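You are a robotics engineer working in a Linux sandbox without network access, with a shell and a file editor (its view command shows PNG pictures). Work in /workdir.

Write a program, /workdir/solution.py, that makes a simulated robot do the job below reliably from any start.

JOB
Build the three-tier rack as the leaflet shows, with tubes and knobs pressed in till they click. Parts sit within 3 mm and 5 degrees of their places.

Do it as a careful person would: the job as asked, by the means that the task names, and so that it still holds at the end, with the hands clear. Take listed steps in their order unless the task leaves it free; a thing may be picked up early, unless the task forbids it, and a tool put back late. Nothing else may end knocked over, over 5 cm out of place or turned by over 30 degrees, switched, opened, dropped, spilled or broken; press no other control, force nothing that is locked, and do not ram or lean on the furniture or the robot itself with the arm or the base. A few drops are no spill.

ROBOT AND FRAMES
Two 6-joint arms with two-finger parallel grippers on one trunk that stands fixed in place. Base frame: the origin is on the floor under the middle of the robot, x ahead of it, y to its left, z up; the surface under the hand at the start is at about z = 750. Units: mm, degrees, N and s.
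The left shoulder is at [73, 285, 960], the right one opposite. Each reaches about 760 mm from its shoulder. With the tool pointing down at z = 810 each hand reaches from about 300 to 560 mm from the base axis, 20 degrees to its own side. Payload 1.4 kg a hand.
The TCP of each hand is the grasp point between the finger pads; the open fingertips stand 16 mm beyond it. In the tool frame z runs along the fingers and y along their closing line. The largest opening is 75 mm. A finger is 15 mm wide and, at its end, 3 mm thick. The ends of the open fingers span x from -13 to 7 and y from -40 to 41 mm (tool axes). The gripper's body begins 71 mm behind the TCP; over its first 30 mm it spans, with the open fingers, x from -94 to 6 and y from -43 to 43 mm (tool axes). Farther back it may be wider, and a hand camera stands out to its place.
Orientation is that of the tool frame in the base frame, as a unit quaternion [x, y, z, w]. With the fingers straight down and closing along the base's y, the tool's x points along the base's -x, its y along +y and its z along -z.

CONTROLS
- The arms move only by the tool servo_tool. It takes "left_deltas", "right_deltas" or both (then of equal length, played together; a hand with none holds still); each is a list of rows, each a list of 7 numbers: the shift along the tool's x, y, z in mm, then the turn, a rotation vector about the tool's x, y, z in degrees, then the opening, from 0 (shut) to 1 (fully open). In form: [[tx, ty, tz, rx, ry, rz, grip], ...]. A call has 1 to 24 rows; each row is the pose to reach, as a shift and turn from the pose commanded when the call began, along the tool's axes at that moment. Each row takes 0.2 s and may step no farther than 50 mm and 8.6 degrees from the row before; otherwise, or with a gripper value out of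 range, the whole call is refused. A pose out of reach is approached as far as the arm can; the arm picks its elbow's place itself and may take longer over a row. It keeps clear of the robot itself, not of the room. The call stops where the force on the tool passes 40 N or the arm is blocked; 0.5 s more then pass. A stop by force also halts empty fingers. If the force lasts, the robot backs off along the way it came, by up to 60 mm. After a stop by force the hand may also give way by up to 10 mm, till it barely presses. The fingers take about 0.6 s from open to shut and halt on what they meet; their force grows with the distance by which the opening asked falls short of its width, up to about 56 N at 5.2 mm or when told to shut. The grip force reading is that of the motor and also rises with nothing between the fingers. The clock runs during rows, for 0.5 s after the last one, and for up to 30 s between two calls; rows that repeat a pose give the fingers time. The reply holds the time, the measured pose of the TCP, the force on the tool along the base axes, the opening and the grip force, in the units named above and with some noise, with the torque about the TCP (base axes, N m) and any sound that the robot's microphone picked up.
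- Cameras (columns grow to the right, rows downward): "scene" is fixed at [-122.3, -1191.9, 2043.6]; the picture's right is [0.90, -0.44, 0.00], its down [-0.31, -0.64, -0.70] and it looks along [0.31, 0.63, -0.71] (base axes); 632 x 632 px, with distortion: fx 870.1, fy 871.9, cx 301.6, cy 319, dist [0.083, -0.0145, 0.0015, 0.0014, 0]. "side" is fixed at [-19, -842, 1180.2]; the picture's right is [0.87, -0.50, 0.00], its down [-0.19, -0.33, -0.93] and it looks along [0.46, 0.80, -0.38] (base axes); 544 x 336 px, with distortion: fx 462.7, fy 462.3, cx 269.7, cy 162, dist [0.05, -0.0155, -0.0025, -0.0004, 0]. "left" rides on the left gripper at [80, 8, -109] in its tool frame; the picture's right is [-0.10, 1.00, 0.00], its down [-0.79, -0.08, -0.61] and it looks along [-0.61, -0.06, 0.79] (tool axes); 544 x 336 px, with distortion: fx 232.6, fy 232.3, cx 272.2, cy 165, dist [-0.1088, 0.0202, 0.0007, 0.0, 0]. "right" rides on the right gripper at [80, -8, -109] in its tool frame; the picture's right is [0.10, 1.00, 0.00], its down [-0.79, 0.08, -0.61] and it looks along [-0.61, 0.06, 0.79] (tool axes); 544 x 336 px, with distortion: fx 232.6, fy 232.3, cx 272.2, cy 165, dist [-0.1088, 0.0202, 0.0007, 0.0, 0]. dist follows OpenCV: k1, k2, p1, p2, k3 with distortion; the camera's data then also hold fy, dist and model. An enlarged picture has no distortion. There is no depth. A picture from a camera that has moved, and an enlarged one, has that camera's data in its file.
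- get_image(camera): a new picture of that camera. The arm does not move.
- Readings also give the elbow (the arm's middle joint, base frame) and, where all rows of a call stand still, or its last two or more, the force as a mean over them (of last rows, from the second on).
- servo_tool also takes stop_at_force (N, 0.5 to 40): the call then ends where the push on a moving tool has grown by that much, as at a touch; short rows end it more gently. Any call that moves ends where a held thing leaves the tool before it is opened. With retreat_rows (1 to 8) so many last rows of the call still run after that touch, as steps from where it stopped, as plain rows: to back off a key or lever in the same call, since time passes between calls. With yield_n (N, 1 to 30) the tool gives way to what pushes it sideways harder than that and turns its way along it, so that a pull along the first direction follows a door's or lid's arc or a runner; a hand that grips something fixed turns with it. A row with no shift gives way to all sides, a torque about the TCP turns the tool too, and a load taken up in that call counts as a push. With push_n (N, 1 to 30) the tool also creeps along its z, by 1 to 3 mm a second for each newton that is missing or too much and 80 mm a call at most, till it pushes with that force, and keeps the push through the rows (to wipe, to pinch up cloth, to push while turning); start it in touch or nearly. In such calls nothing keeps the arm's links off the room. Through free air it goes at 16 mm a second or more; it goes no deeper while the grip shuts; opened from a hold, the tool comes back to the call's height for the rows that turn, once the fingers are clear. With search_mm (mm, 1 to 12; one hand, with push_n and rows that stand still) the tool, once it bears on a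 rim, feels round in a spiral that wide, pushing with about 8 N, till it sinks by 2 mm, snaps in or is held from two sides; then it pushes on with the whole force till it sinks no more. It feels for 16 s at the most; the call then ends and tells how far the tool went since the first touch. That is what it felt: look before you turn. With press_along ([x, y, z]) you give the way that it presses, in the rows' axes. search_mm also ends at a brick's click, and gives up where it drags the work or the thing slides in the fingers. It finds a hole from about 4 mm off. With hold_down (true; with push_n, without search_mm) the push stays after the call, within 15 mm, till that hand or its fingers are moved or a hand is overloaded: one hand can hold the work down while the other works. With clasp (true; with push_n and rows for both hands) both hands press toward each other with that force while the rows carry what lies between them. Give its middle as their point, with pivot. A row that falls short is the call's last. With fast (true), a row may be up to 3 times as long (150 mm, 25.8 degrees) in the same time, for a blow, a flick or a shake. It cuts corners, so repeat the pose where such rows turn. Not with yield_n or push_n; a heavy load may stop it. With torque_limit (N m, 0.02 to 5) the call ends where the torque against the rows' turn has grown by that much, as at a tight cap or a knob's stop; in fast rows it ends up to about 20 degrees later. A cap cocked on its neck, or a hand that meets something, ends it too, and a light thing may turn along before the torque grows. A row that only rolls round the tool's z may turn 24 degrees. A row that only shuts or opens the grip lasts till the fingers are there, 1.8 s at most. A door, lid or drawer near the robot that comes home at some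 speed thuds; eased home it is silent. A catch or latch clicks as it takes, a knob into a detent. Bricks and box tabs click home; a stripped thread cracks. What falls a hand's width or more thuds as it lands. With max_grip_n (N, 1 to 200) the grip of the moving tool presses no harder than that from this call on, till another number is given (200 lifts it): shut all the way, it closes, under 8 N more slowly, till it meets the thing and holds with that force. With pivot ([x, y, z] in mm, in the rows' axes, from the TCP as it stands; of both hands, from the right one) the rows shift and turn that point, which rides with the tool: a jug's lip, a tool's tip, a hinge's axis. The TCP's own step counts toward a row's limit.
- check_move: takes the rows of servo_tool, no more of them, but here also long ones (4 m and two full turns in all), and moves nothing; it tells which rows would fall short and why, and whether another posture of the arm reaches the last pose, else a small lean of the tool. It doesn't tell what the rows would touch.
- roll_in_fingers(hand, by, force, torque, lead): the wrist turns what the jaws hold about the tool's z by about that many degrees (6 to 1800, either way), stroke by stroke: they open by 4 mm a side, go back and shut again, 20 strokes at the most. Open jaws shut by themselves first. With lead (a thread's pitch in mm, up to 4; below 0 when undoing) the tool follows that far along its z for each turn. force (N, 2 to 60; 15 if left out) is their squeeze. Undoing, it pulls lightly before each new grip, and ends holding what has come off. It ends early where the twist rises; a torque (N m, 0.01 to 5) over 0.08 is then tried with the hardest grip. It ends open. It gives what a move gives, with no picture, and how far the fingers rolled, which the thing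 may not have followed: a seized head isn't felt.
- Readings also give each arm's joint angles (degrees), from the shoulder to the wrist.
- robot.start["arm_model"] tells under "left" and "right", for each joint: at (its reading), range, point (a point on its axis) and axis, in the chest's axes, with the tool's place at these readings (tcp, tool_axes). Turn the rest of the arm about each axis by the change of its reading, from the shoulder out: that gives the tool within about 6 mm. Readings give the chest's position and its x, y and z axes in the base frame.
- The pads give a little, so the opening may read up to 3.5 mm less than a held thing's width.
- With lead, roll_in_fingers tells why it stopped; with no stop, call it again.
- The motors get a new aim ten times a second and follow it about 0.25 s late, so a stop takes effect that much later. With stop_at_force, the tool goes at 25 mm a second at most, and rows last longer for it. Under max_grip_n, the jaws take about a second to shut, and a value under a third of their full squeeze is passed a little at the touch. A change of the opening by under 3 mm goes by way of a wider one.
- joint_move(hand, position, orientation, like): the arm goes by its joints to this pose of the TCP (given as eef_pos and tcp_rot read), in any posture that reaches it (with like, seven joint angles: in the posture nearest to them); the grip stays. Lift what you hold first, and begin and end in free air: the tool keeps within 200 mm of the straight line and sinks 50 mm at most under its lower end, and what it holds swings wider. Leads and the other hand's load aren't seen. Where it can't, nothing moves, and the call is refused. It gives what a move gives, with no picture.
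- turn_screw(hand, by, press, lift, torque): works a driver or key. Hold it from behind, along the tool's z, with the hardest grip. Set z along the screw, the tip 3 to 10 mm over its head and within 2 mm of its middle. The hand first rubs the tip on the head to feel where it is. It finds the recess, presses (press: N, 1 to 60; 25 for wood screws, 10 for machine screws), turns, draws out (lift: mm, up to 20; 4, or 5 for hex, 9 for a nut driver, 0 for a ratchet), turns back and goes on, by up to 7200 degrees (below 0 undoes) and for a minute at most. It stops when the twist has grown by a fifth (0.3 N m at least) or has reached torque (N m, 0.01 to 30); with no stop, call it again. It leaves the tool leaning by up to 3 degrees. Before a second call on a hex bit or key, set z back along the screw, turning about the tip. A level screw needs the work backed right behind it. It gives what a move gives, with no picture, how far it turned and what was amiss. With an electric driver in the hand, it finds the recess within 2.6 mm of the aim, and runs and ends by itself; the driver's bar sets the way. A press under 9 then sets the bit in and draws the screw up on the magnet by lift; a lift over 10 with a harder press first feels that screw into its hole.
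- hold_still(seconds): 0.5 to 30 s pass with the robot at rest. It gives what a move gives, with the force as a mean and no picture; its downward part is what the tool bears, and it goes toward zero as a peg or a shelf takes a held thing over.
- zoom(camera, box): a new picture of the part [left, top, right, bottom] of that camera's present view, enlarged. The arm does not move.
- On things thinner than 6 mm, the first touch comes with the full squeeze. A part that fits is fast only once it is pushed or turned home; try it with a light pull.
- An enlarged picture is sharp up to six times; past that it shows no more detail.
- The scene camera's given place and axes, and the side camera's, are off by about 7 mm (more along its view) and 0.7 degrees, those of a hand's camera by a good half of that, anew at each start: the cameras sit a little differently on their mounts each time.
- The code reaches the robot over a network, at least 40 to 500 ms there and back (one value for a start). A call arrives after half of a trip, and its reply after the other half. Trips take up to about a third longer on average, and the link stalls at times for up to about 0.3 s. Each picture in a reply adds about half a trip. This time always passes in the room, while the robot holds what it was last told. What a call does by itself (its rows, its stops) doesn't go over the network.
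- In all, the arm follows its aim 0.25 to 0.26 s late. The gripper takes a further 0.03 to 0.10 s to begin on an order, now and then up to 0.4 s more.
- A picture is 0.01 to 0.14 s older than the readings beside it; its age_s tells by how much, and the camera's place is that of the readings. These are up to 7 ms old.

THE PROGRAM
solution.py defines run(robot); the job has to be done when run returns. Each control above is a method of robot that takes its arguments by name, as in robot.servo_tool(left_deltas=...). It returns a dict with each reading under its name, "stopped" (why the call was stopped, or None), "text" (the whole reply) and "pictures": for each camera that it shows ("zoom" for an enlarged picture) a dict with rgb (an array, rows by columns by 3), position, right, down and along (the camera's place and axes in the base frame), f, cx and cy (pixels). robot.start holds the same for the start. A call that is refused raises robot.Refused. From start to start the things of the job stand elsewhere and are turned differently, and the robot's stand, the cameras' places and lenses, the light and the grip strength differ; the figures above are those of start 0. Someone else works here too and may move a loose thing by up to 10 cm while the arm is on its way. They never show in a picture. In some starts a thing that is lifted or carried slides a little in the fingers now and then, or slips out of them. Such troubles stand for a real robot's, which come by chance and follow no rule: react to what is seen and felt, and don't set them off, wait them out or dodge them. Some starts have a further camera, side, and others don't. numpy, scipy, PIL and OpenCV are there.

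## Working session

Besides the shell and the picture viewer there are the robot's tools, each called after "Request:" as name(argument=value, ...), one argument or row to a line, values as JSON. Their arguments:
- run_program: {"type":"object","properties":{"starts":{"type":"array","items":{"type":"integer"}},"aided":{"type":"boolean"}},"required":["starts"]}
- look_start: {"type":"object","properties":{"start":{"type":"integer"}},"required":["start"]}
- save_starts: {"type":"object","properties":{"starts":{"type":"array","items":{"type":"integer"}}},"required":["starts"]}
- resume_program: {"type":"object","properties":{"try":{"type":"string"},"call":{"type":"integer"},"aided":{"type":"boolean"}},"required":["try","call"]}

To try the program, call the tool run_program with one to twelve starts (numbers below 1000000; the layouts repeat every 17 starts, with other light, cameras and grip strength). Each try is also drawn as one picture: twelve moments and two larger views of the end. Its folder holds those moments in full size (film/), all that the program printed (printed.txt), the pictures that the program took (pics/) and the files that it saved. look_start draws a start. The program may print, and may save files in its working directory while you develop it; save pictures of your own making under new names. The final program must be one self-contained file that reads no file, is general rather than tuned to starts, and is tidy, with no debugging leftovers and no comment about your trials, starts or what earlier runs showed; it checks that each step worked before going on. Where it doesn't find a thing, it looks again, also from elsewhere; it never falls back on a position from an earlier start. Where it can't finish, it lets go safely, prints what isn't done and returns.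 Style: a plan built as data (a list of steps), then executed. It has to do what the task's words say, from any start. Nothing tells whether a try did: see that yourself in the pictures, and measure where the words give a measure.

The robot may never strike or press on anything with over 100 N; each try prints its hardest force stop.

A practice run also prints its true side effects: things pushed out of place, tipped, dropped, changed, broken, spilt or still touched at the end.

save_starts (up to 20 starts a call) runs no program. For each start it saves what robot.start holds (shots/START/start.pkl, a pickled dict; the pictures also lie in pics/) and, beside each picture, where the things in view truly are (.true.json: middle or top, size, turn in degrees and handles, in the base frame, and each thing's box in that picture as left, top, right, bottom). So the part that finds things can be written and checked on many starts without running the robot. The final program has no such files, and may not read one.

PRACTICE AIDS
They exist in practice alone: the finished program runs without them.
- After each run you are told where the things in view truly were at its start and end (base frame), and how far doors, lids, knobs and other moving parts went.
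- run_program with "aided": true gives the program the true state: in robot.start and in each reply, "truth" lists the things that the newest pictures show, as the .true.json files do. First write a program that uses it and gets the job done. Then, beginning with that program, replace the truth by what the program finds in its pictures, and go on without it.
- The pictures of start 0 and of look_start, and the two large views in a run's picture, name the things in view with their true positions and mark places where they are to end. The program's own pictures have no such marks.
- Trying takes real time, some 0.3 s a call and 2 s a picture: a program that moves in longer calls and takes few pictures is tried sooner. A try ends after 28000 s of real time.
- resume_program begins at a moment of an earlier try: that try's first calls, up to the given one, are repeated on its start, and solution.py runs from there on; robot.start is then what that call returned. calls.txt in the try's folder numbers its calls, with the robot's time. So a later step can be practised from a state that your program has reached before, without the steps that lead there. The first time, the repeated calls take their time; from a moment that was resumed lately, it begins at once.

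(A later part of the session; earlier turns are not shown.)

View /workdir/v/scenes0.png

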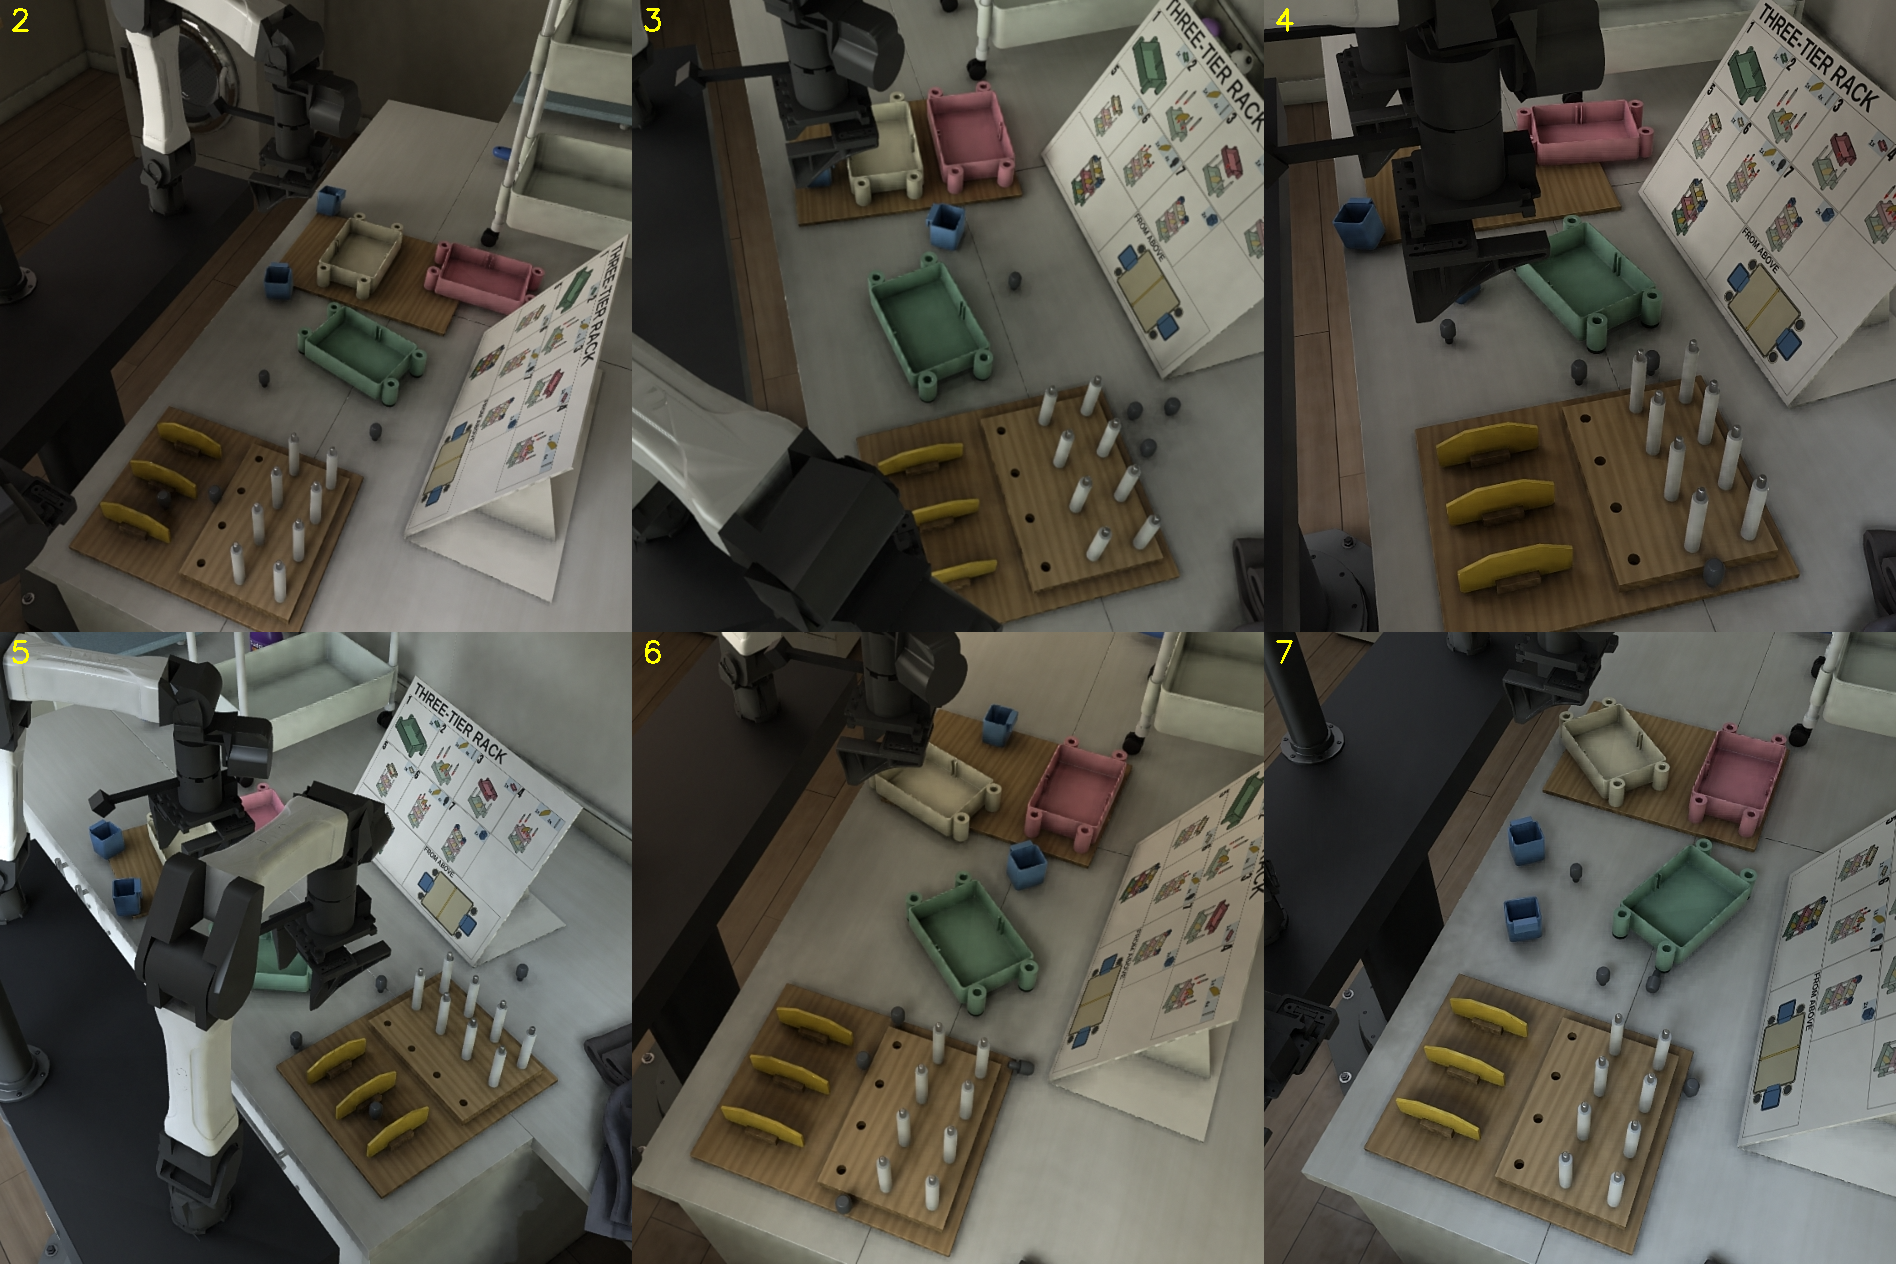

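View /workdir/v/scenes1.png

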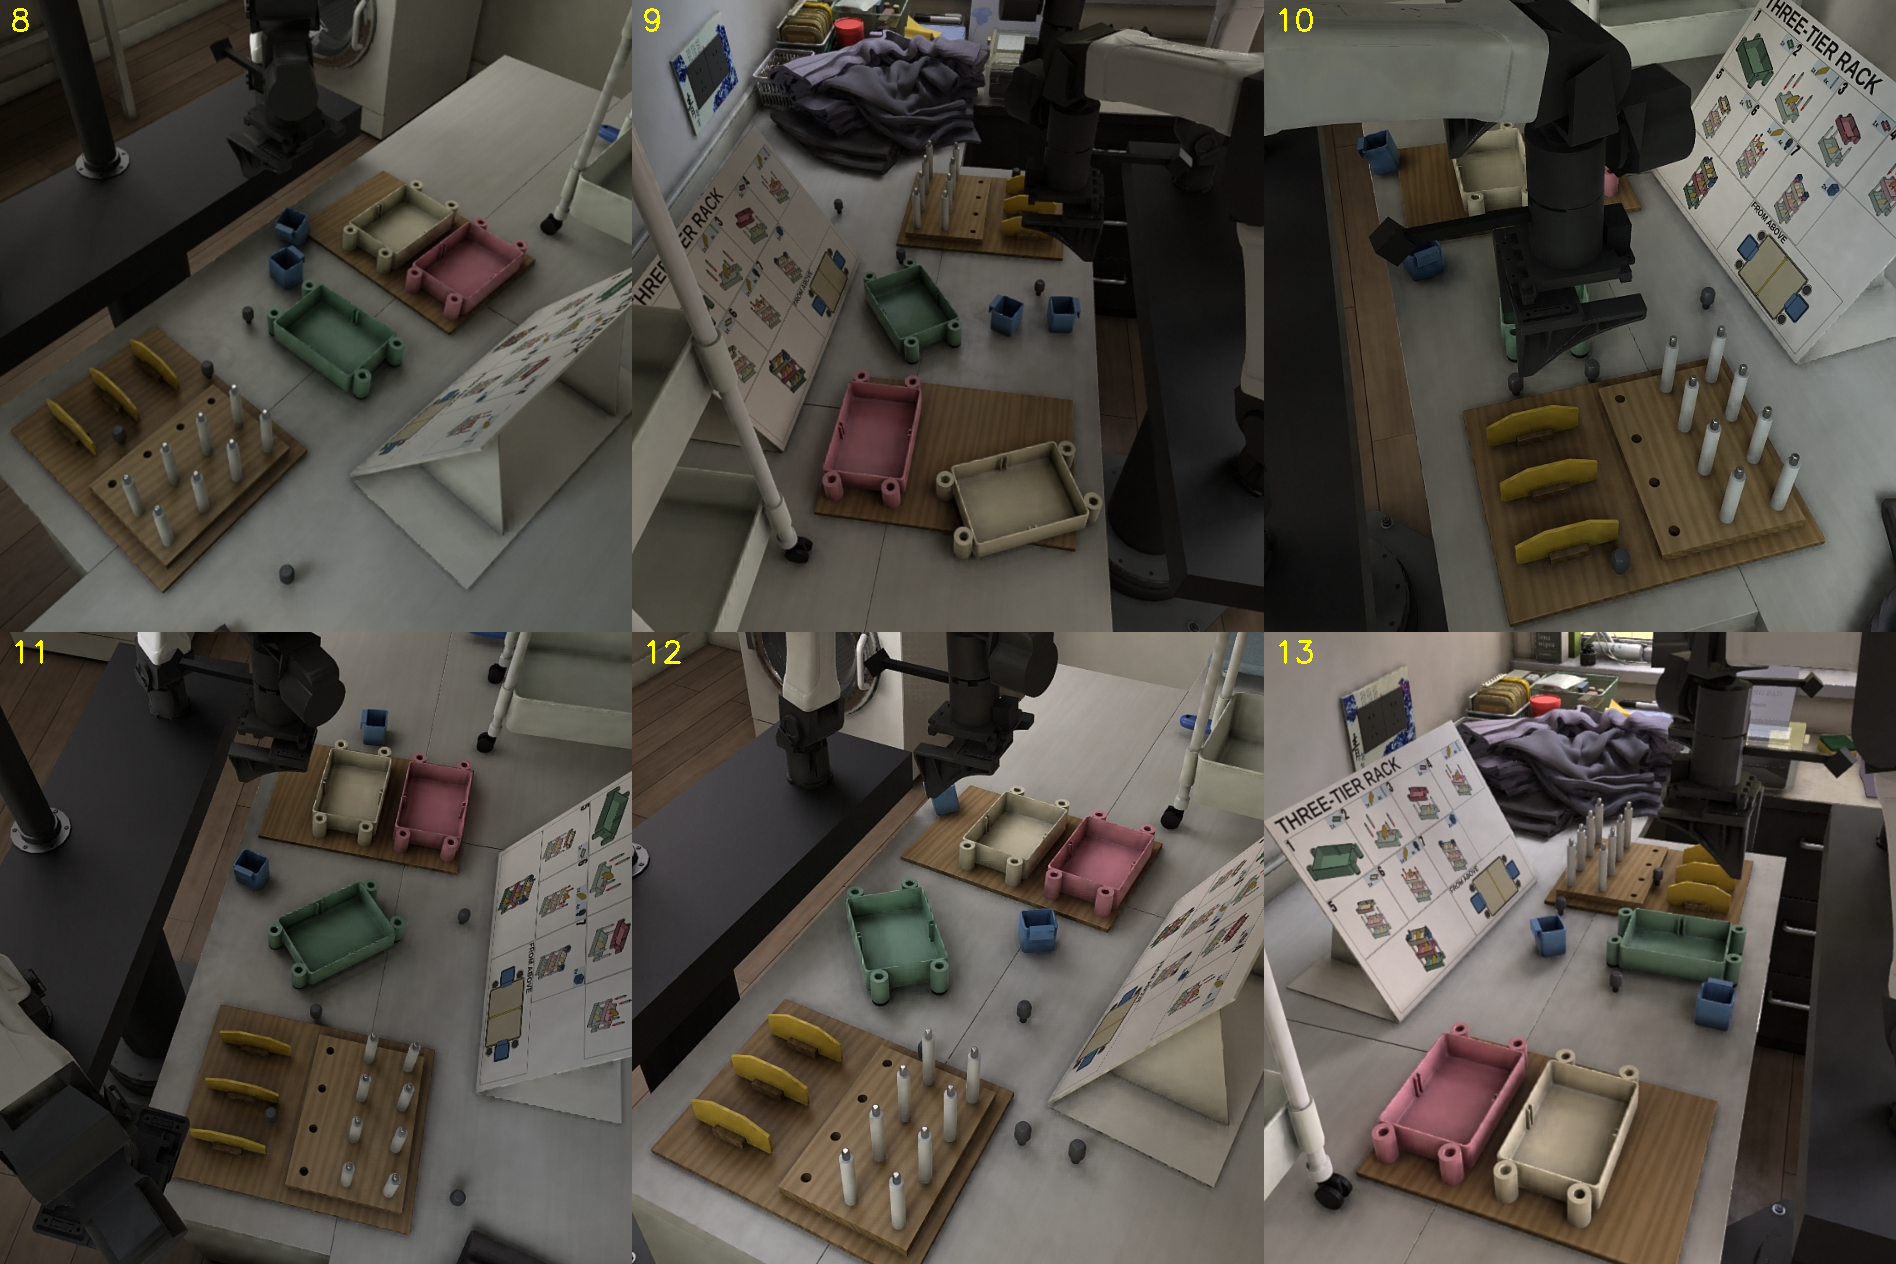

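```bash
cd /workdir; cat > solution.py <<'E'
import numpy as np, cv2
def run(robot):
    def z(cam,box,name):
        r=robot.zoom(camera=cam,box=box)
        p=r['pictures']['zoom']
        print(name,p['rgb'].shape,{k:v for k,v in p.items() if k!='rgb'}, r['time_s'])
        cv2.imwrite(name+'.png',p['rgb'][:,:,::-1])
    z('scene',[0,80,290,400],'leaf_all')
    z('scene',[10,190,130,310],'leaf_a')
    z('scene',[90,110,220,240],'leaf_b')
    z('scene',[70,240,190,360],'leaf_c')
    z('scene',[160,190,280,310],'leaf_d')
    z('scene',[100,380,270,560],'pink')
    z('scene',[220,410,390,600],'cream')
    z('scene',[330,260,490,400],'green')
    z('scene',[260,160,380,330],'tubes')
    r=robot.zoom(camera='left',box=[200,40,340,180]); print(r['text']); print(r['pictures']['zoom']['rgb'].shape)
    r=robot.get_image(camera='right'); print(r['text'])
    r=robot.servo_tool(left_deltas=[[0,0,-10,0,0,0,1]]); print(r['text']); print(r.keys(), r['pictures'].keys())
    r=robot.check_move(left_deltas=[[0,0,-10,0,0,0,1],[-500,0,0,0,0,0,1]]); print(r)
E
```

```text
(no output)
```

Request:
run_program(
  starts=[13],
)

```text
start 13: the program crashed; ended at 0 s after 1 calls; force stops 0; side effects: none; picture: runs/003_start13/film.png
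truly, at the start (base frame, mm): green bottom tray middle [354.0, -37.0, 773.0], turned -178.0 degrees; pink middle tray middle [534.0, 339.0, 777.0], turned -92.0 degrees; cream top tray middle [394.0, 344.0, 777.0], turned -92.0 degrees; hanging cup middle [278.0, 79.0, 774.0], turned -92.0 degrees; hanging cup middle [545.0, -5.0, 774.0], turned 34.0 degrees; tray divider middle [345.0, -180.0, 781.0], turned -90.0 degrees; tray divider middle [345.0, -250.0, 781.0], turned -90.0 degrees; tray divider middle [345.0, -320.0, 781.0], turned -90.0 degrees; rack tube middle [560.0, -166.0, 808.0], turned 90.0 degrees; rack tube middle [560.0, -222.0, 808.0], turned 90.0 degrees; rack tube middle [560.0, -278.0, 808.0], turned 90.0 degrees; rack tube middle [560.0, -334.0, 808.0], turned 90.0 degrees; rack tube middle [505.0, -166.0, 808.0], turned 90.0 degrees; rack tube middle [505.0, -222.0, 808.0], turned 90.0 degrees; rack tube middle [505.0, -278.0, 808.0], turned 90.0 degrees; rack tube middle [505.0, -334.0, 808.0], turned 90.0 degrees
truly, at the end (base frame, mm): green bottom tray middle [354.0, -37.0, 773.0], turned -178.0 degrees; pink middle tray middle [534.0, 339.0, 777.0], turned -92.0 degrees; cream top tray middle [394.0, 344.0, 777.0], turned -92.0 degrees; hanging cup middle [278.0, 79.0, 774.0], turned -92.0 degrees; hanging cup middle [545.0, -5.0, 774.0], turned 34.0 degrees; tray divider middle [345.0, -180.0, 781.0], turned -90.0 degrees; tray divider middle [345.0, -250.0, 781.0], turned -90.0 degrees; tray divider middle [345.0, -320.0, 781.0], turned -90.0 degrees; rack tube middle [560.0, -166.0, 808.0], turned 90.0 degrees; rack tube middle [560.0, -222.0, 808.0], turned 90.0 degrees; rack tube middle [560.0, -278.0, 808.0], turned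 90.0 degrees; rack tube middle [560.0, -334.0, 808.0], turned 90.0 degrees; rack tube middle [505.0, -166.0, 808.0], turned 90.0 degrees; rack tube middle [505.0, -222.0, 808.0], turned 90.0 degrees; rack tube middle [505.0, -278.0, 808.0], turned 90.0 degrees; rack tube middle [505.0, -334.0, 808.0], turned 90.0 degrees
Traceback (most recent call last):
  File "solution.py", line 8, in run
    z('scene',[0,80,290,400],'leaf_all')
    ~^^^^^^^^^^^^^^^^^^^^^^^^^^^^^^^^^^^
  File "solution.py", line 6, in z
    print(name,p['rgb'].shape,{k:v for k,v in p.items() if k!='rgb'}, r['time_s'])
                                                                      ~^^^^^^^^^^
KeyError: 'time_s'
```

```bash
cd /workdir; sed -i "s/, r\['time_s'\])/, r['text'], list(r))/" solution.py; ls -R runs/003_start13
```

```text
runs/003_start13:
calls.txt
film
film.png
pics
printed.txt
solution.py

runs/003_start13/film:
00_0s.png
01_0s.png
02_0s.png
03_0s.png
04_0s.png
05_0s.png
06_0s.png
07_0s.png
08_0s.png
09_0s.png
10_0s.png
11_0s.png

runs/003_start13/pics:
000_left.json
000_left.png
000_right.json
000_right.png
000_scene.json
000_scene.png
000_side.json
000_side.png
001_zoom.json
001_zoom.png
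```

Request:
run_program(
  starts=[13],
)

```text
start 13: the program ran to its end; ended at 2 s after 13 calls; force stops 0; side effects: none; picture: runs/004_start13/film.png
truly, at the start (base frame, mm): green bottom tray middle [354.0, -37.0, 773.0], turned -178.0 degrees; pink middle tray middle [534.0, 339.0, 777.0], turned -92.0 degrees; cream top tray middle [394.0, 344.0, 777.0], turned -92.0 degrees; hanging cup middle [278.0, 79.0, 774.0], turned -92.0 degrees; hanging cup middle [545.0, -5.0, 774.0], turned 34.0 degrees; tray divider middle [345.0, -180.0, 781.0], turned -90.0 degrees; tray divider middle [345.0, -250.0, 781.0], turned -90.0 degrees; tray divider middle [345.0, -320.0, 781.0], turned -90.0 degrees; rack tube middle [560.0, -166.0, 808.0], turned 90.0 degrees; rack tube middle [560.0, -222.0, 808.0], turned 90.0 degrees; rack tube middle [560.0, -278.0, 808.0], turned 90.0 degrees; rack tube middle [560.0, -334.0, 808.0], turned 90.0 degrees; rack tube middle [505.0, -166.0, 808.0], turned 90.0 degrees; rack tube middle [505.0, -222.0, 808.0], turned 90.0 degrees; rack tube middle [505.0, -278.0, 808.0], turned 90.0 degrees; rack tube middle [505.0, -334.0, 808.0], turned 90.0 degrees
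truly, at the end (base frame, mm): green bottom tray middle [354.0, -37.0, 773.0], turned -178.0 degrees; pink middle tray middle [534.0, 339.0, 777.0], turned -92.0 degrees; cream top tray middle [394.0, 344.0, 777.0], turned -92.0 degrees; hanging cup middle [278.0, 79.0, 774.0], turned -92.0 degrees; hanging cup middle [545.0, -5.0, 774.0], turned 34.0 degrees; tray divider middle [345.0, -180.0, 781.0], turned -90.0 degrees; tray divider middle [345.0, -250.0, 781.0], turned -90.0 degrees; tray divider middle [345.0, -320.0, 781.0], turned -90.0 degrees; rack tube middle [560.0, -166.0, 808.0], turned 90.0 degrees; rack tube middle [560.0, -222.0, 808.0], turned 90.0 degrees; rack tube middle [560.0, -278.0, 808.0], turned 90.0 degrees; rack tube middle [560.0, -334.0, 808.0], turned 90.0 degrees; rack tube middle [505.0, -166.0, 808.0], turned 90.0 degrees; rack tube middle [505.0, -222.0, 808.0], turned 90.0 degrees; rack tube middle [505.0, -278.0, 808.0], turned 90.0 degrees; rack tube middle [505.0, -334.0, 808.0], turned 90.0 degrees
d cy of its own ['stopped', 'text', '3.40 times; it has an f, cx and cy of its own', 'pictures']
green (632, 632, 3) {'position': array([ 234.3,  847.3, 1386.7]), 'right': array([-0.9557, -0.2943,  0.    ]), 'down': array([-0.1697,  0.5511, -0.817 ]), 'along': array([ 0.2404, -0.7808, -0.5766]), 'f': 2829.0, 'cx': -112.9, 'cy': 272.5, 'age_s': 0.04} 3.98 times; it has an f, cx and cy of its own ['stopped', 'text', '3.98 times; it has an f, cx and cy of its own', 'pictures']
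tubes (632, 632, 3) {'position': array([ 234.3,  847.3, 1386.7]), 'right': array([-0.9557, -0.2943,  0.    ]), 'down': array([-0.1697,  0.5511, -0.817 ]), 'along': array([ 0.2404, -0.7808, -0.5766]), 'f': 2655.4, 'cx': 247.3, 'cy': 591.0, 'age_s': 0.046} 3.74 times; it has an f, cx and cy of its own ['stopped', 'text', '3.74 times; it has an f, cx and cy of its own', 'pictures']
2.28 times; it has an f, cx and cy of its own
(333, 544, 3)
taken
time_s: 2.2
left_eef_pos: [272.0, 35.1, 991.1]
left_tcp_rot: [0.001, 1.0, -0.001, 0.004]
left_force: [-2.0, 2.1, -2.7]
left_wrist_torque: [-0.04, -0.05, 0.01]
left_opening: 74.7
left_grasp_force: 0.1
left_joint angles: [46.1, 21.2, 0.0, 76.7, 81.6, 90.3, 46.0]
left_elbow: [138.6, 216.1, 1206.0]
right_eef_pos: [321.9, -227.3, 981.8]
right_tcp_rot: [0.0, 1.0, 0.005, 0.002]
right_force: [0.3, -0.3, -0.1]
right_wrist_torque: [-0.02, -0.01, -0.03]
right_opening: 75.1
right_grasp_force: 0.2
right_joint angles: [13.1, 8.9, 0.0, 94.6, 76.2, 89.5, 13.1]
right_elbow: [118.4, -286.6, 1221.6]
left joints allow a turn about the tool's z of: [170.0, -70.0]
chest position: [0.1, -0.1, 959.9]
chest axes: [[1.0, 0.0, 0.0], [0.0, 1.0, 0.0], [0.0, 0.0, 1.0]]
dict_keys(['stopped', 'text', 'time_s', 'left_eef_pos', 'left_tcp_rot', 'left_force', 'left_wrist_torque', 'left_opening', 'left_grasp_force', 'left_joint angles', 'left_elbow', 'right_eef_pos', 'right_tcp_rot', 'right_force', 'right_wrist_torque', 'right_opening', 'right_grasp_force', 'right_joint angles', 'right_elbow', "left joints allow a turn about the tool's z of", 'chest position', 'chest axes', 'pictures']) dict_keys([])
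{'stopped': None, 'text': 'left hand would fall short: row 2 (row 2: joint 4 at its end (1 is at the shoulder); short by 456.0 mm and 0.0 degrees; no clear posture reaches the last pose from here)', 'left hand would fall short': 'row 2 (row 2: joint 4 at its end (1 is at the shoulder); short by 456.0 mm and 0.0 degrees; no clear posture reaches the last pose from here)', 'pictures': {}}
```

```bash
cd /workdir; ls runs/004_start13 runs/004_start13/*/; cat runs/004_start13/calls.txt; cd runs/004_start13; python3 -c "
import cv2,numpy as np,glob
def L(n):
    return cv2.imread(glob.glob('**/'+n+'.png',recursive=True)[0])
cv2.imwrite('../../v/a.png',np.vstack([np.hstack([L('leaf_a'),L('leaf_b'),L('leaf_all')]),np.hstack([L('leaf_c'),L('leaf_d'),L('tubes')])]))
cv2.imwrite('../../v/b.png',np.hstack([L('pink'),L('cream'),L('green')]))
"
```

```text
runs/004_start13:
calls.txt
cream.png
film
film.png
green.png
leaf_a.png
leaf_all.png
leaf_b.png
leaf_c.png
leaf_d.png
pics
pink.png
printed.txt
solution.py
tubes.png

runs/004_start13/film/:
00_0s.png
01_0s.png
02_0s.png
03_0s.png
04_0s.png
05_0s.png
06_2s.png
07_2s.png
08_2s.png
09_2s.png
10_2s.png
11_2s.png

runs/004_start13/pics/:
000_left.json
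000_left.png
000_right.json
000_right.png
000_scene.json
000_scene.png
000_side.json
000_side.png
001_zoom.json
001_zoom.png
002_zoom.json
002_zoom.png
003_zoom.json
003_zoom.png
004_zoom.json
004_zoom.png
005_zoom.json
005_zoom.png
006_zoom.json
006_zoom.png
007_zoom.json
007_zoom.png
008_zoom.json
008_zoom.png
009_zoom.json
009_zoom.png
010_zoom.json
010_zoom.png
011_right.json
011_right.png
1 0.1 s zoom
2 0.2 s zoom
3 0.4 s zoom
4 0.5 s zoom
5 0.6 s zoom
6 0.8 s zoom
7 0.9 s zoom
8 1.0 s zoom
9 1.2 s zoom
10 1.3 s zoom
11 1.4 s get_image
12 2.2 s servo_tool
13 2.3 s check_move
```

View /workdir/v/a.png

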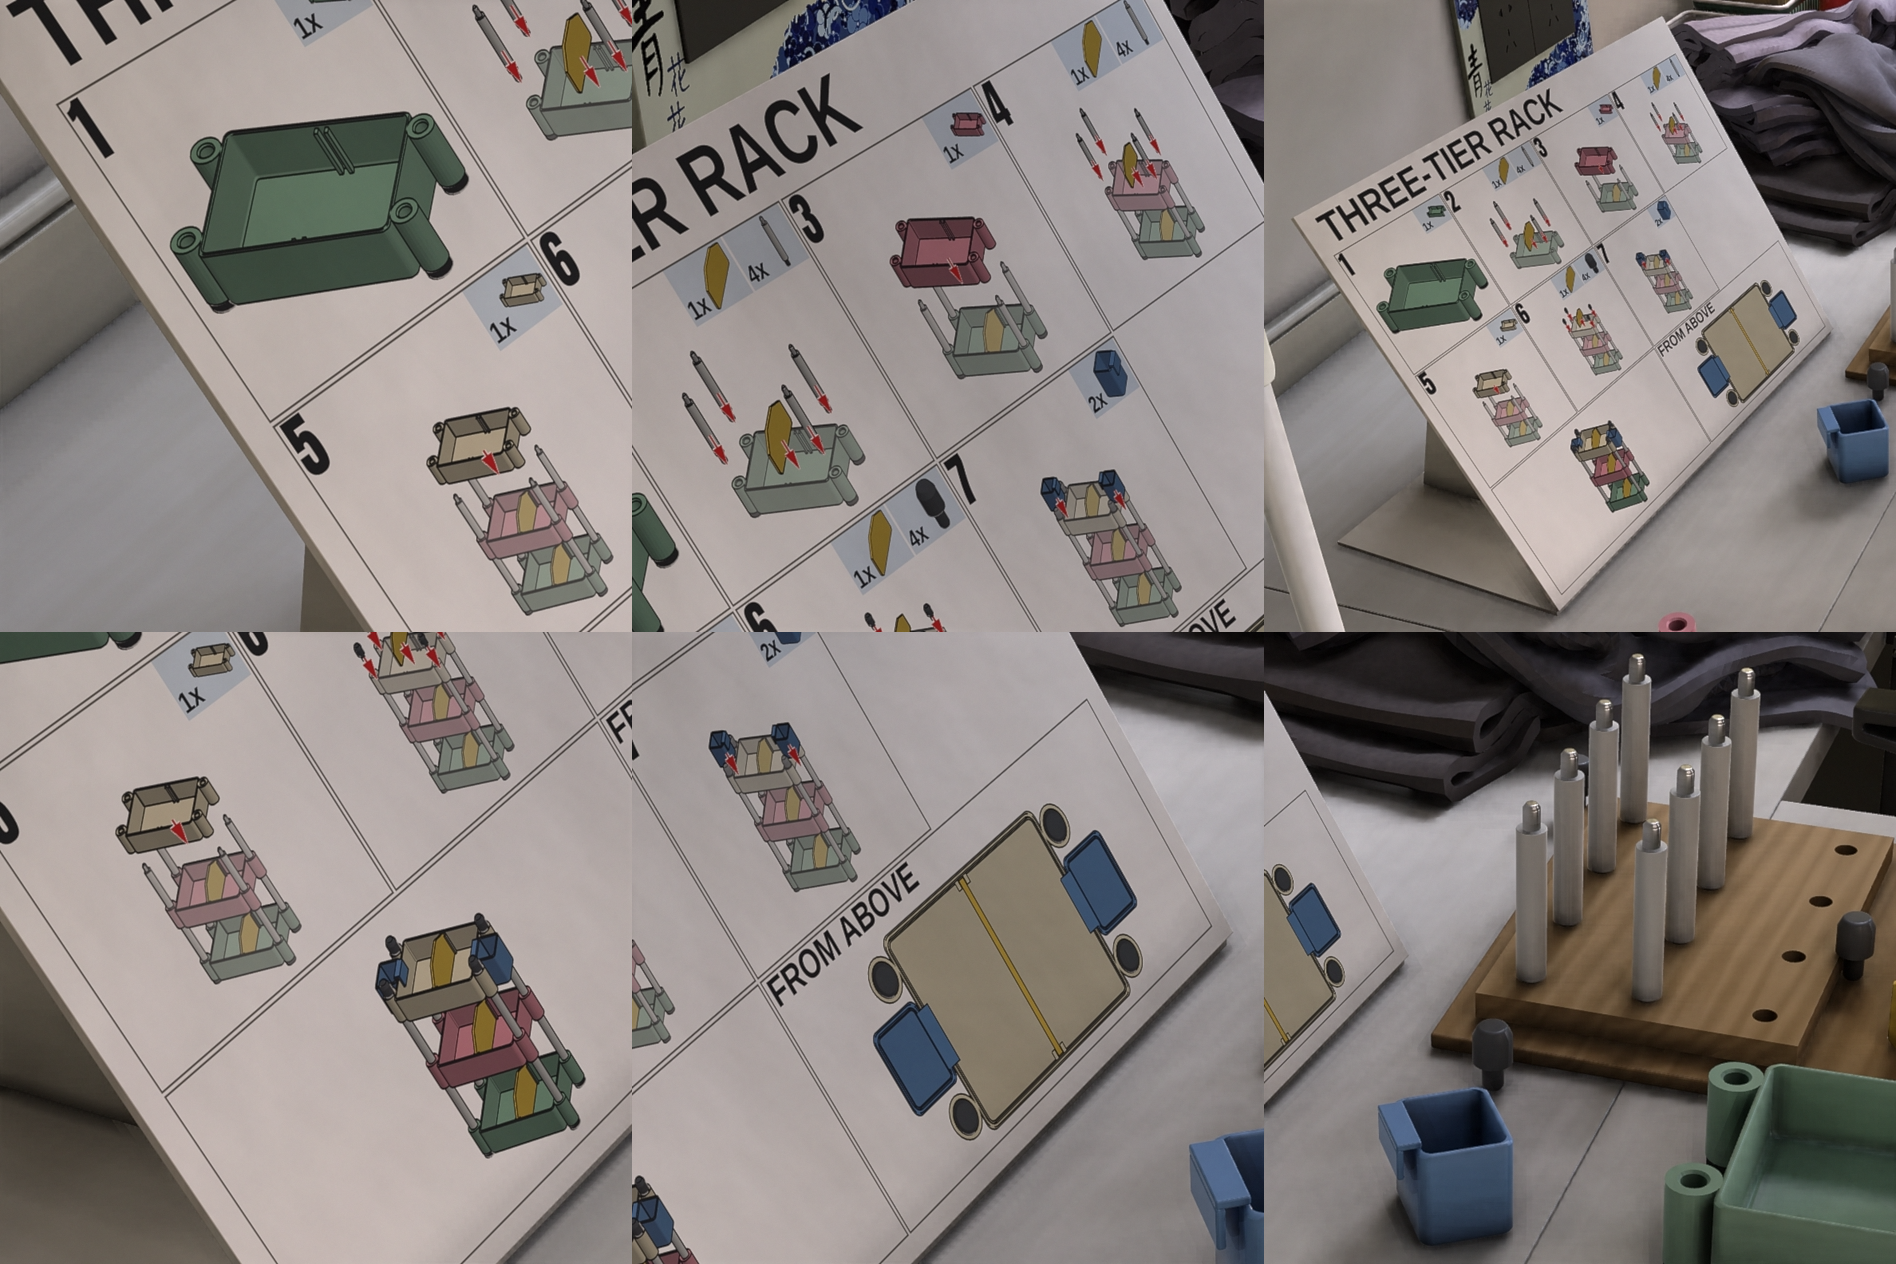

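View /workdir/v/b.png

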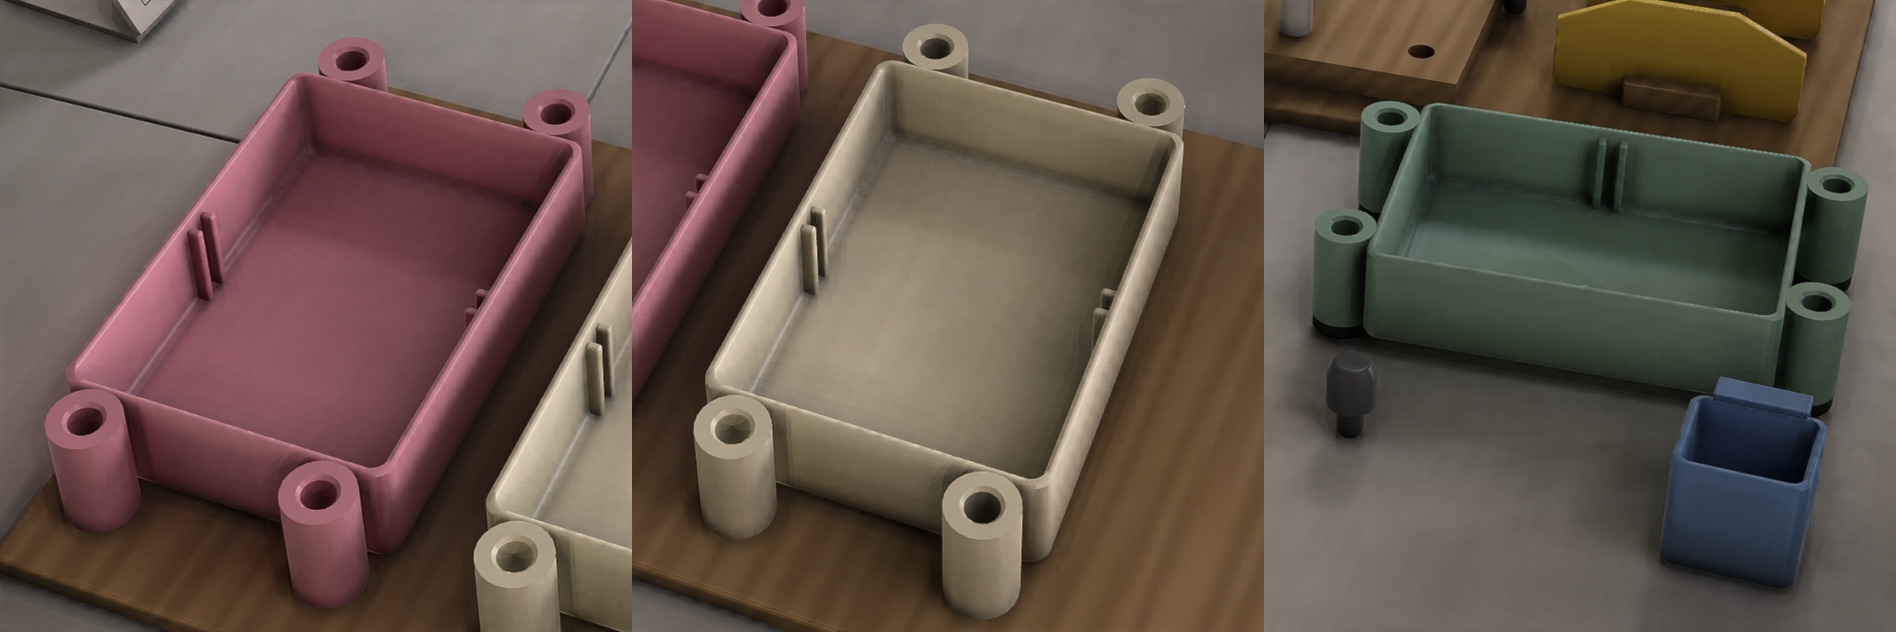

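```bash
cd /workdir
cat > kin0.py <<'E'
import pickle,numpy as np
from scipy.spatial.transform import Rotation as Rot
np.set_printoptions(precision=2,suppress=True,linewidth=160)
for s in (0,1,5):
  d=pickle.load(open(f'shots/{s}/start.pkl','rb'))
  for h in('left','right'):
    m=d['arm_model'][h]
    idx=[0,1,3,4,5,6]
    P=np.array(m['point'])[idx];A=np.array(m['axis'])[idx];q=np.array(m['at'])[idx]
    tcp=np.array(m['tcp']);R=np.array(m['tool_axes']).T
    # back to zero
    for i in range(6):
        r=Rot.from_rotvec(-np.radians(q[i])*A[i]/np.linalg.norm(A[i])).as_matrix()
        for j in range(i+1,6):
            P[j]=P[i]+r@(P[j]-P[i]);A[j]=r@A[j]
        tcp=P[i]+r@(tcp-P[i]);R=r@R
    print(s,h,P.tolist().__repr__()[:0]);print(np.hstack([P,A]));print(tcp,R.ravel())
E
python3 kin0.py | head -34; grep -e 'start' -e 'tube' /tmp/all.txt | awk '/start/{printf "\n%s %s ",$2,$3} /tube/{printf "%s%s ",$3,$4}'
```

```text
0 left 
[[ 60.   300.   -40.9    0.     0.    -1.  ]
 [ 79.98 300.02   0.     0.     1.     0.  ]
 [ 80.05 299.95 263.98   0.     1.    -0.  ]
 [ 20.02 299.97 508.92   0.     1.     0.  ]
 [-19.5  300.01 582.96  -1.     0.     0.  ]
 [ 19.97 264.74 582.94   0.     1.     0.  ]]
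[ 63.94 133.76 582.98] [ 1.  0. -0. -0. -0. -1. -0.  1. -0.]
0 right 
[[  60.   -300.    -40.9     0.      0.      1.  ]
 [  80.   -299.97    0.      0.      1.      0.  ]
 [  80.   -300.01  264.      0.      1.     -0.  ]
 [  20.02 -299.98  508.98    0.      1.     -0.  ]
 [ -19.54 -300.01  582.92    1.     -0.      0.  ]
 [  19.99 -264.65  582.93    0.      1.      0.  ]]
[  64.06 -133.71  582.98] [ 1.  0.  0. -0.  0.  1.  0. -1.  0.]
1 left 
[[ 60.   300.   -40.9    0.     0.    -1.  ]
 [ 80.   299.92   0.    -0.     1.     0.  ]
 [ 79.97 299.99 263.95  -0.     1.     0.  ]
 [ 19.88 300.01 509.    -0.     1.     0.  ]
 [-19.64 299.97 583.07  -1.    -0.     0.  ]
 [ 19.93 264.73 583.01  -0.     1.     0.  ]]
[ 63.92 133.69 583.01] [ 1.  0.  0.  0. -0. -1.  0.  1. -0.]
1 right 
[[  60.   -300.    -40.9     0.      0.      1.  ]
 [  79.97 -299.98   -0.      0.      1.      0.  ]
 [  79.99 -300.02  264.02    0.      1.      0.  ]
 [  20.05 -299.94  509.03    0.      1.     -0.  ]
 [ -19.43 -300.02  582.99    1.     -0.      0.  ]
 [  19.99 -264.68  582.98    0.      1.     -0.  ]]
[  64.08 -133.7   582.97] [ 1.  0.  0. -0. -0.  1.  0. -1. -0.]
5 left 
[[ 60.   300.   -40.9    0.     0.    -1.  ]

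start 0 [505.0,-434.0, [505.0,-378.0, [505.0,-322.0, [505.0,-266.0, [560.0,-434.0, [560.0,-378.0, [560.0,-322.0, [560.0,-266.0, 
start 1 [455.0,-234.0, [455.0,-178.0, [455.0,-122.0, [455.0,-66.0, [510.0,-234.0, [510.0,-178.0, [510.0,-122.0, [510.0,-66.0, 
start 2 [493.0,-66.0, [495.0,-122.0, [497.0,-178.0, [499.0,-234.0, [548.0,-64.0, [550.0,-120.0, [552.0,-176.0, [554.0,-232.0, 
start 3 [505.0,-434.0, [505.0,-378.0, [505.0,-322.0, [505.0,-266.0, [560.0,-434.0, [560.0,-378.0, [560.0,-322.0, [560.0,-266.0, 
start 4 [505.0,-384.0, [505.0,-328.0, [505.0,-272.0, [505.0,-216.0, [560.0,-384.0, [560.0,-328.0, [560.0,-272.0, [560.0,-216.0, 
start 5 [505.0,-334.0, [505.0,-278.0, [505.0,-222.0, [505.0,-166.0, [560.0,-334.0, [560.0,-278.0, [560.0,-222.0, [560.0,-166.0, 
start 6 [505.0,-284.0, [505.0,-228.0, [505.0,-172.0, [505.0,-116.0, [560.0,-284.0, [560.0,-228.0, [560.0,-172.0, [560.0,-116.0, 
start 7 [505.0,-434.0, [505.0,-378.0, [505.0,-322.0, [505.0,-266.0, [560.0,-434.0, [560.0,-378.0, [560.0,-322.0, [560.0,-266.0, 
start 8 [448.0,-336.0, [448.0,-280.0, [448.0,-224.0, [448.0,-168.0, [503.0,-336.0, [503.0,-280.0, [503.0,-224.0, [503.0,-168.0, 
start 9 [505.0,-384.0, [505.0,-328.0, [505.0,-272.0, [505.0,-216.0, [560.0,-384.0, [560.0,-328.0, [560.0,-272.0, [560.0,-216.0, 
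start 10 [505.0,-334.0, [505.0,-278.0, [505.0,-222.0, [505.0,-166.0, [560.0,-334.0, [560.0,-278.0, [560.0,-222.0, [560.0,-166.0, 
start 11 [505.0,-384.0, [505.0,-328.0, [505.0,-272.0, [505.0,-216.0, [560.0,-384.0, [560.0,-328.0, [560.0,-272.0, [560.0,-216.0, 
start 12 [455.0,-234.0, [455.0,-178.0, [455.0,-122.0, [455.0,-66.0, [510.0,-234.0, [510.0,-178.0, [510.0,-122.0, [510.0,-66.0, 
start 13 [505.0,-334.0, [505.0,-278.0, [505.0,-222.0, [505.0,-166.0, [560.0,-334.0, [560.0,-278.0, [560.0,-222.0, [560.0,-166.0, 
start 14 [455.0,-334.0, [455.0,-278.0, [455.0,-222.0, [455.0,-166.0, [510.0,-334.0, [510.0,-278.0, [510.0,-222.0, [510.0,-166.0, 
start 15 [505.0,-334.0, [505.0,-278.0, [505.0,-222.0, [505.0,-166.0, [560.0,-334.0, [560.0,-278.0, [560.0,-222.0, [560.0,-166.0, 
start 16 [505.0,-334.0, [505.0,-278.0, [505.0,-222.0, [505.0,-166.0, [560.0,-334.0, [560.0,-278.0, [560.0,-222.0, [560.0,-166.0, 
```

```bash
cd /workdir; cat > kin.py <<'E'
import numpy as np
from scipy.spatial.transform import Rotation as Rot
def rx(a):
    c,s=np.cos(np.radians(a)),np.sin(np.radians(a));return np.array([[1,0,0],[0,c,-s],[0,s,c]])
def ry(a):
    c,s=np.cos(np.radians(a)),np.sin(np.radians(a));return np.array([[c,0,s],[0,1,0],[-s,0,c]])
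def rz(a):
    c,s=np.cos(np.radians(a)),np.sin(np.radians(a));return np.array([[c,-s,0],[s,c,0],[0,0,1]])
DOWN=np.diag([-1.,1,-1])
LO=np.array([-148,-88,2,-88,2,-118.]);HI=np.array([173,118,175,88,178,118.])
def fk(h,q):
    s=1 if h=='left' else -1
    B=np.array([60,300*s,960.]);R1=rz(-s*q[0])
    p2=B+R1@[20,0,0];R2=R1@ry(q[1]);p3=p2+R2@[0,0,264];R3=R2@ry(q[2]);p4=p3+R3@[-60,0,245]
    R4=R3@ry(q[3]);W=p4+R4@[0,0,74]
    R5=R4@rx(-s*q[4]);R6=R5@ry(q[5])
    R=R6@np.array([[1,0,0],[0,0,-s],[0,s,0.]])
    return W+R@[44,0,166.3],R,[p2,p3,p4,W]
def ik(h,p,R):
    s=1 if h=='left' else -1
    W=np.asarray(p)-R@[44,0,166.3]-[60,300*s,960.]
    a=np.degrees(np.arctan2(W[1],W[0]));R1=rz(a)
    Rl=R1.T@R;z=Rl[:,2]
    q5=np.degrees(np.arccos(np.clip(-s*z[1],-1,1)))
    pitch=np.degrees(np.arctan2(z[0],z[2]))%360
    R5=ry(pitch)@rx(-s*q5)
    M=R5.T@Rl@np.array([[1,0,0],[0,0,-s],[0,s,0.]]).T
    q6=np.degrees(np.arctan2(M[0,2],M[0,0]))
    r=np.hypot(W[0],W[1])-20-74*np.sin(np.radians(pitch));hh=W[2]-74*np.cos(np.radians(pitch))
    L1,L2=264,np.hypot(60,245);d=np.hypot(r,hh)
    c=(d*d-L1*L1-L2*L2)/(2*L1*L2)
    if abs(c)>1: return None
    e=np.degrees(np.arccos(c))
    q2=np.degrees(np.arctan2(r,hh)-np.arctan2(L2*np.sin(np.radians(e)),L1+L2*c))
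    q3=e+np.degrees(np.arctan2(60,245))
    return np.array([-s*a,q2,q3,pitch-q2-q3,q5,q6])
def margin(h,p,R):
    q=ik(h,p,R)
    if q is None: return -99
    return min((q-LO).min(),(HI-q).min(),q[2]-35)
def tool(yaw,pitch=0,roll=0):
    return rz(yaw)@ry(-pitch)@rx(roll)@DOWN
if __name__=='__main__':
    import pickle
    np.set_printoptions(precision=1,suppress=True,linewidth=160)
    for s in (0,1):
        d=pickle.load(open(f'shots/{s}/start.pkl','rb'))
        for h in('left','right'):
            q=np.array(d[h+'_joint angles'])[[0,1,3,4,5,6]]
            p,R,_=fk(h,q);print(p,d[h+'_eef_pos'],q,ik(h,d[h+'_eef_pos'],Rot.from_quat(d[h+'_tcp_rot']).as_matrix()))
    for pitch in (0,10,20,30,40,50,60):
        print('pitch',pitch,end=': ')
        for z in (770,810,850,900,950,1000,1030,1060,1100):
            rr=[r for r in range(60,800,5) if margin('right',[60+r,-300,z],tool(0,pitch))>3]
            print(f'z{z}:',(rr[0],rr[-1]) if rr else None,end=' ')
        print()
E
python3 kin.py
```

```text
[273.4   8.5 982.7] [273.5, 8.2, 982.9] [48.7 26.3 71.4 82.  90.3 48.4] [48.7 26.3 71.4 82.  90.3 48.4]
[ 318.  -303.6 1012.7] [317.8, -303.6, 1012.6] [-0.7  6.7 90.  83.1 89.8 -1.4] [-0.7  6.6 90.1 83.  89.8 -1.4]
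[308.1 127.2 982.2] [307.7, 127.2, 982.1] [30.4 14.4 87.8 77.4 89.5 30.1] [30.5 14.3 87.9 77.4 89.6 30.1]
[ 264.1 -461.5  981.3] [264.2, -461.8, 981.0] [-32.8   5.   99.1  75.7  90.5 -32.6] [-32.8   5.   99.1  75.6  90.5 -32.7]
pitch 0: z770: (65, 475) z810: (60, 470) z850: (60, 460) z900: (60, 445) z950: (60, 405) z1000: (120, 330) z1030: None z1060: None z1100: None 
pitch 10: z770: (105, 520) z810: (60, 510) z850: (60, 500) z900: (60, 485) z950: (60, 465) z1000: (90, 425) z1030: (135, 380) z1060: (240, 275) z1100: None 
pitch 20: z770: (145, 560) z810: (100, 555) z850: (60, 545) z900: (60, 530) z950: (60, 505) z1000: (75, 480) z1030: (100, 455) z1060: (140, 425) z1100: (235, 330) 
pitch 30: z770: (195, 605) z810: (160, 600) z850: (75, 590) z900: (60, 575) z950: (60, 555) z1000: (60, 525) z1030: (80, 505) z1060: (100, 480) z1100: (145, 445) 
pitch 40: z770: (240, 645) z810: (220, 640) z850: (120, 635) z900: (95, 620) z950: (75, 600) z1000: (75, 575) z1030: (75, 555) z1060: (75, 535) z1100: (100, 500) 
pitch 50: z770: (275, 680) z810: (270, 675) z850: (240, 670) z900: (145, 660) z950: (115, 645) z1000: (100, 625) z1030: (100, 605) z1060: (100, 590) z1100: (100, 555) 
pitch 60: z770: (310, 705) z810: (305, 710) z850: (295, 705) z900: (185, 700) z950: (165, 685) z1000: (125, 670) z1030: (125, 655) z1060: (125, 635) z1100: (125, 610) 
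```

```bash
cd /workdir; cat > xlib.py <<'E'
import cv2,pickle,time
class X:
    def __init__(s,robot):
        s.r=robot;s.last=robot.start;s.log=[];s.pics={}
        s.cmd={h:(np.array(robot.start[h+'_eef_pos'],float),Rot.from_quat(robot.start[h+'_tcp_rot']).as_matrix()) for h in('left','right')}
        s.grip={'left':1,'right':1}
    def pose(s,h): return np.array(s.last[h+'_eef_pos'],float),Rot.from_quat(s.last[h+'_tcp_rot']).as_matrix()
    def q(s,h): return np.array(s.last[h+'_joint angles'])[[0,1,3,4,5,6]]
    def rec(s,h,r,tag):
        s.last=r;s.log.append(dict(h=h,tag=tag,cmd=s.cmd[h],r={k:v for k,v in r.items() if k!='pictures'}))
    def jm(s,h,p,R,tag='jm'):
        q=ik(h,p,R)
        r=s.r.joint_move(hand=h,position=[float(v) for v in p],orientation=Rot.from_matrix(R).as_quat().tolist(),like=[float(v) for v in np.insert(q,2,0)])
        s.cmd[h]=(np.array(p,float),R);s.rec(h,r,tag);return r
    def mv(s,h,p=None,R=None,g=None,step=40,hold=0,tag='mv',**kw):
        p0,R0=s.cmd[h]
        p=p0 if p is None else np.array(p,float);R=R0 if R is None else R
        if g is not None:s.grip[h]=g
        d=R0.T@(p-p0);w=Rot.from_matrix(R0.T@R).as_rotvec(degrees=True)
        n=int(max(1,np.ceil(np.linalg.norm(d)/step),np.ceil(np.linalg.norm(w)/7)))
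        rows=[[*(d*k/n).tolist(),*(w*k/n).tolist(),s.grip[h]] for k in range(1,n+1)]
        rows+=[rows[-1]]*hold
        r=s.r.servo_tool(**{h+'_deltas':rows},**kw)
        s.cmd[h]=(p,R);s.rec(h,r,tag)
        if r['stopped']:print('STOP',r['stopped'])
        return r
    def pic(s,cam,name,box=None):
        p=(s.r.zoom(camera=cam,box=[int(b) for b in box])['pictures']['zoom'] if box is not None else s.r.get_image(camera=cam)['pictures'][cam])
        s.pics[name]=p;cv2.imwrite(name+'.png',p['rgb'][:,:,::-1]);return p
    def zat(s,cam,name,P,half,ref=None):
        c=ref or s.r.start['pictures'][cam]
        d=np.array(P)-c['position'];z=d@c['along'];u=c['f']*(d@c['right'])/z+c['cx'];v=c['f']*(d@c['down'])/z+c['cy'];k=half*c['f']/z
        H,W=c['rgb'].shape[:2];kx=k*W/H
        u=np.clip(u,kx,W-kx);v=np.clip(v,k,H-k)
        return s.pic(cam,name,[u-kx,v-k,u+kx,v+k])
    def save(s):
        pickle.dump(dict(log=s.log,pics=s.pics),open('data.pkl','wb'))
E
cat > mk.sh <<'E'
#!/bin/bash
sed '/^if __name__/,$d' kin.py > solution.py; cat xlib.py $1 >> solution.py
E
chmod +x mk.sh
cat > e1.py <<'E'
def run(robot):
    x=X(robot);np.set_printoptions(precision=2,suppress=True,linewidth=160)
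    print(robot.start.get('truth',[])[:2], list(robot.start))
    x.jm('left',[200,480,1000],tool(40,10))
    # gripper portraits
    for i,(yaw,pitch,g) in enumerate([(0,0,1),(0,0,0),(75,0,1),(75,0,.2)]):
        x.mv('right',[400,-60,930],tool(yaw,pitch),g,hold=3)
        x.zat('scene',f'g{i}',[380,-60,990],140)
        x.zat('scene',f'gz{i}',[410,-60,950],60)
        x.pic('right',f'h{i}')
        x.pic('right',f'hz{i}',[172,100,372,224])
    rng=np.random.default_rng(0)
    for h,sg in(('right',-1),('left',1)):
      if h=='left':x.jm('right',[200,-480,1000],tool(-40,10))
      for k in range(6):
        while True:
            p=np.array([rng.uniform(250,480),sg*rng.uniform(0,400),rng.uniform(930,1060)]);R=tool(rng.uniform(-50,50)-sg*20,rng.uniform(0,35))
            if margin(h,p,R)>8:break
        x.jm(h,p,R)
        for j in range(8):
            amp=[20,20,6,6,2,2,2,1][j]
            p=p+rng.normal(size=3)*amp*.6;R=Rot.from_rotvec(rng.normal(size=3)*amp/8,degrees=True).as_matrix()@R
            p[2]=max(p[2],910)
            x.mv(h,p,R)
            if j in(1,3):x.mv(h,tag='hold',hold=4)
    x.save()
E
./mk.sh e1.py
```

```text
(no output)
```

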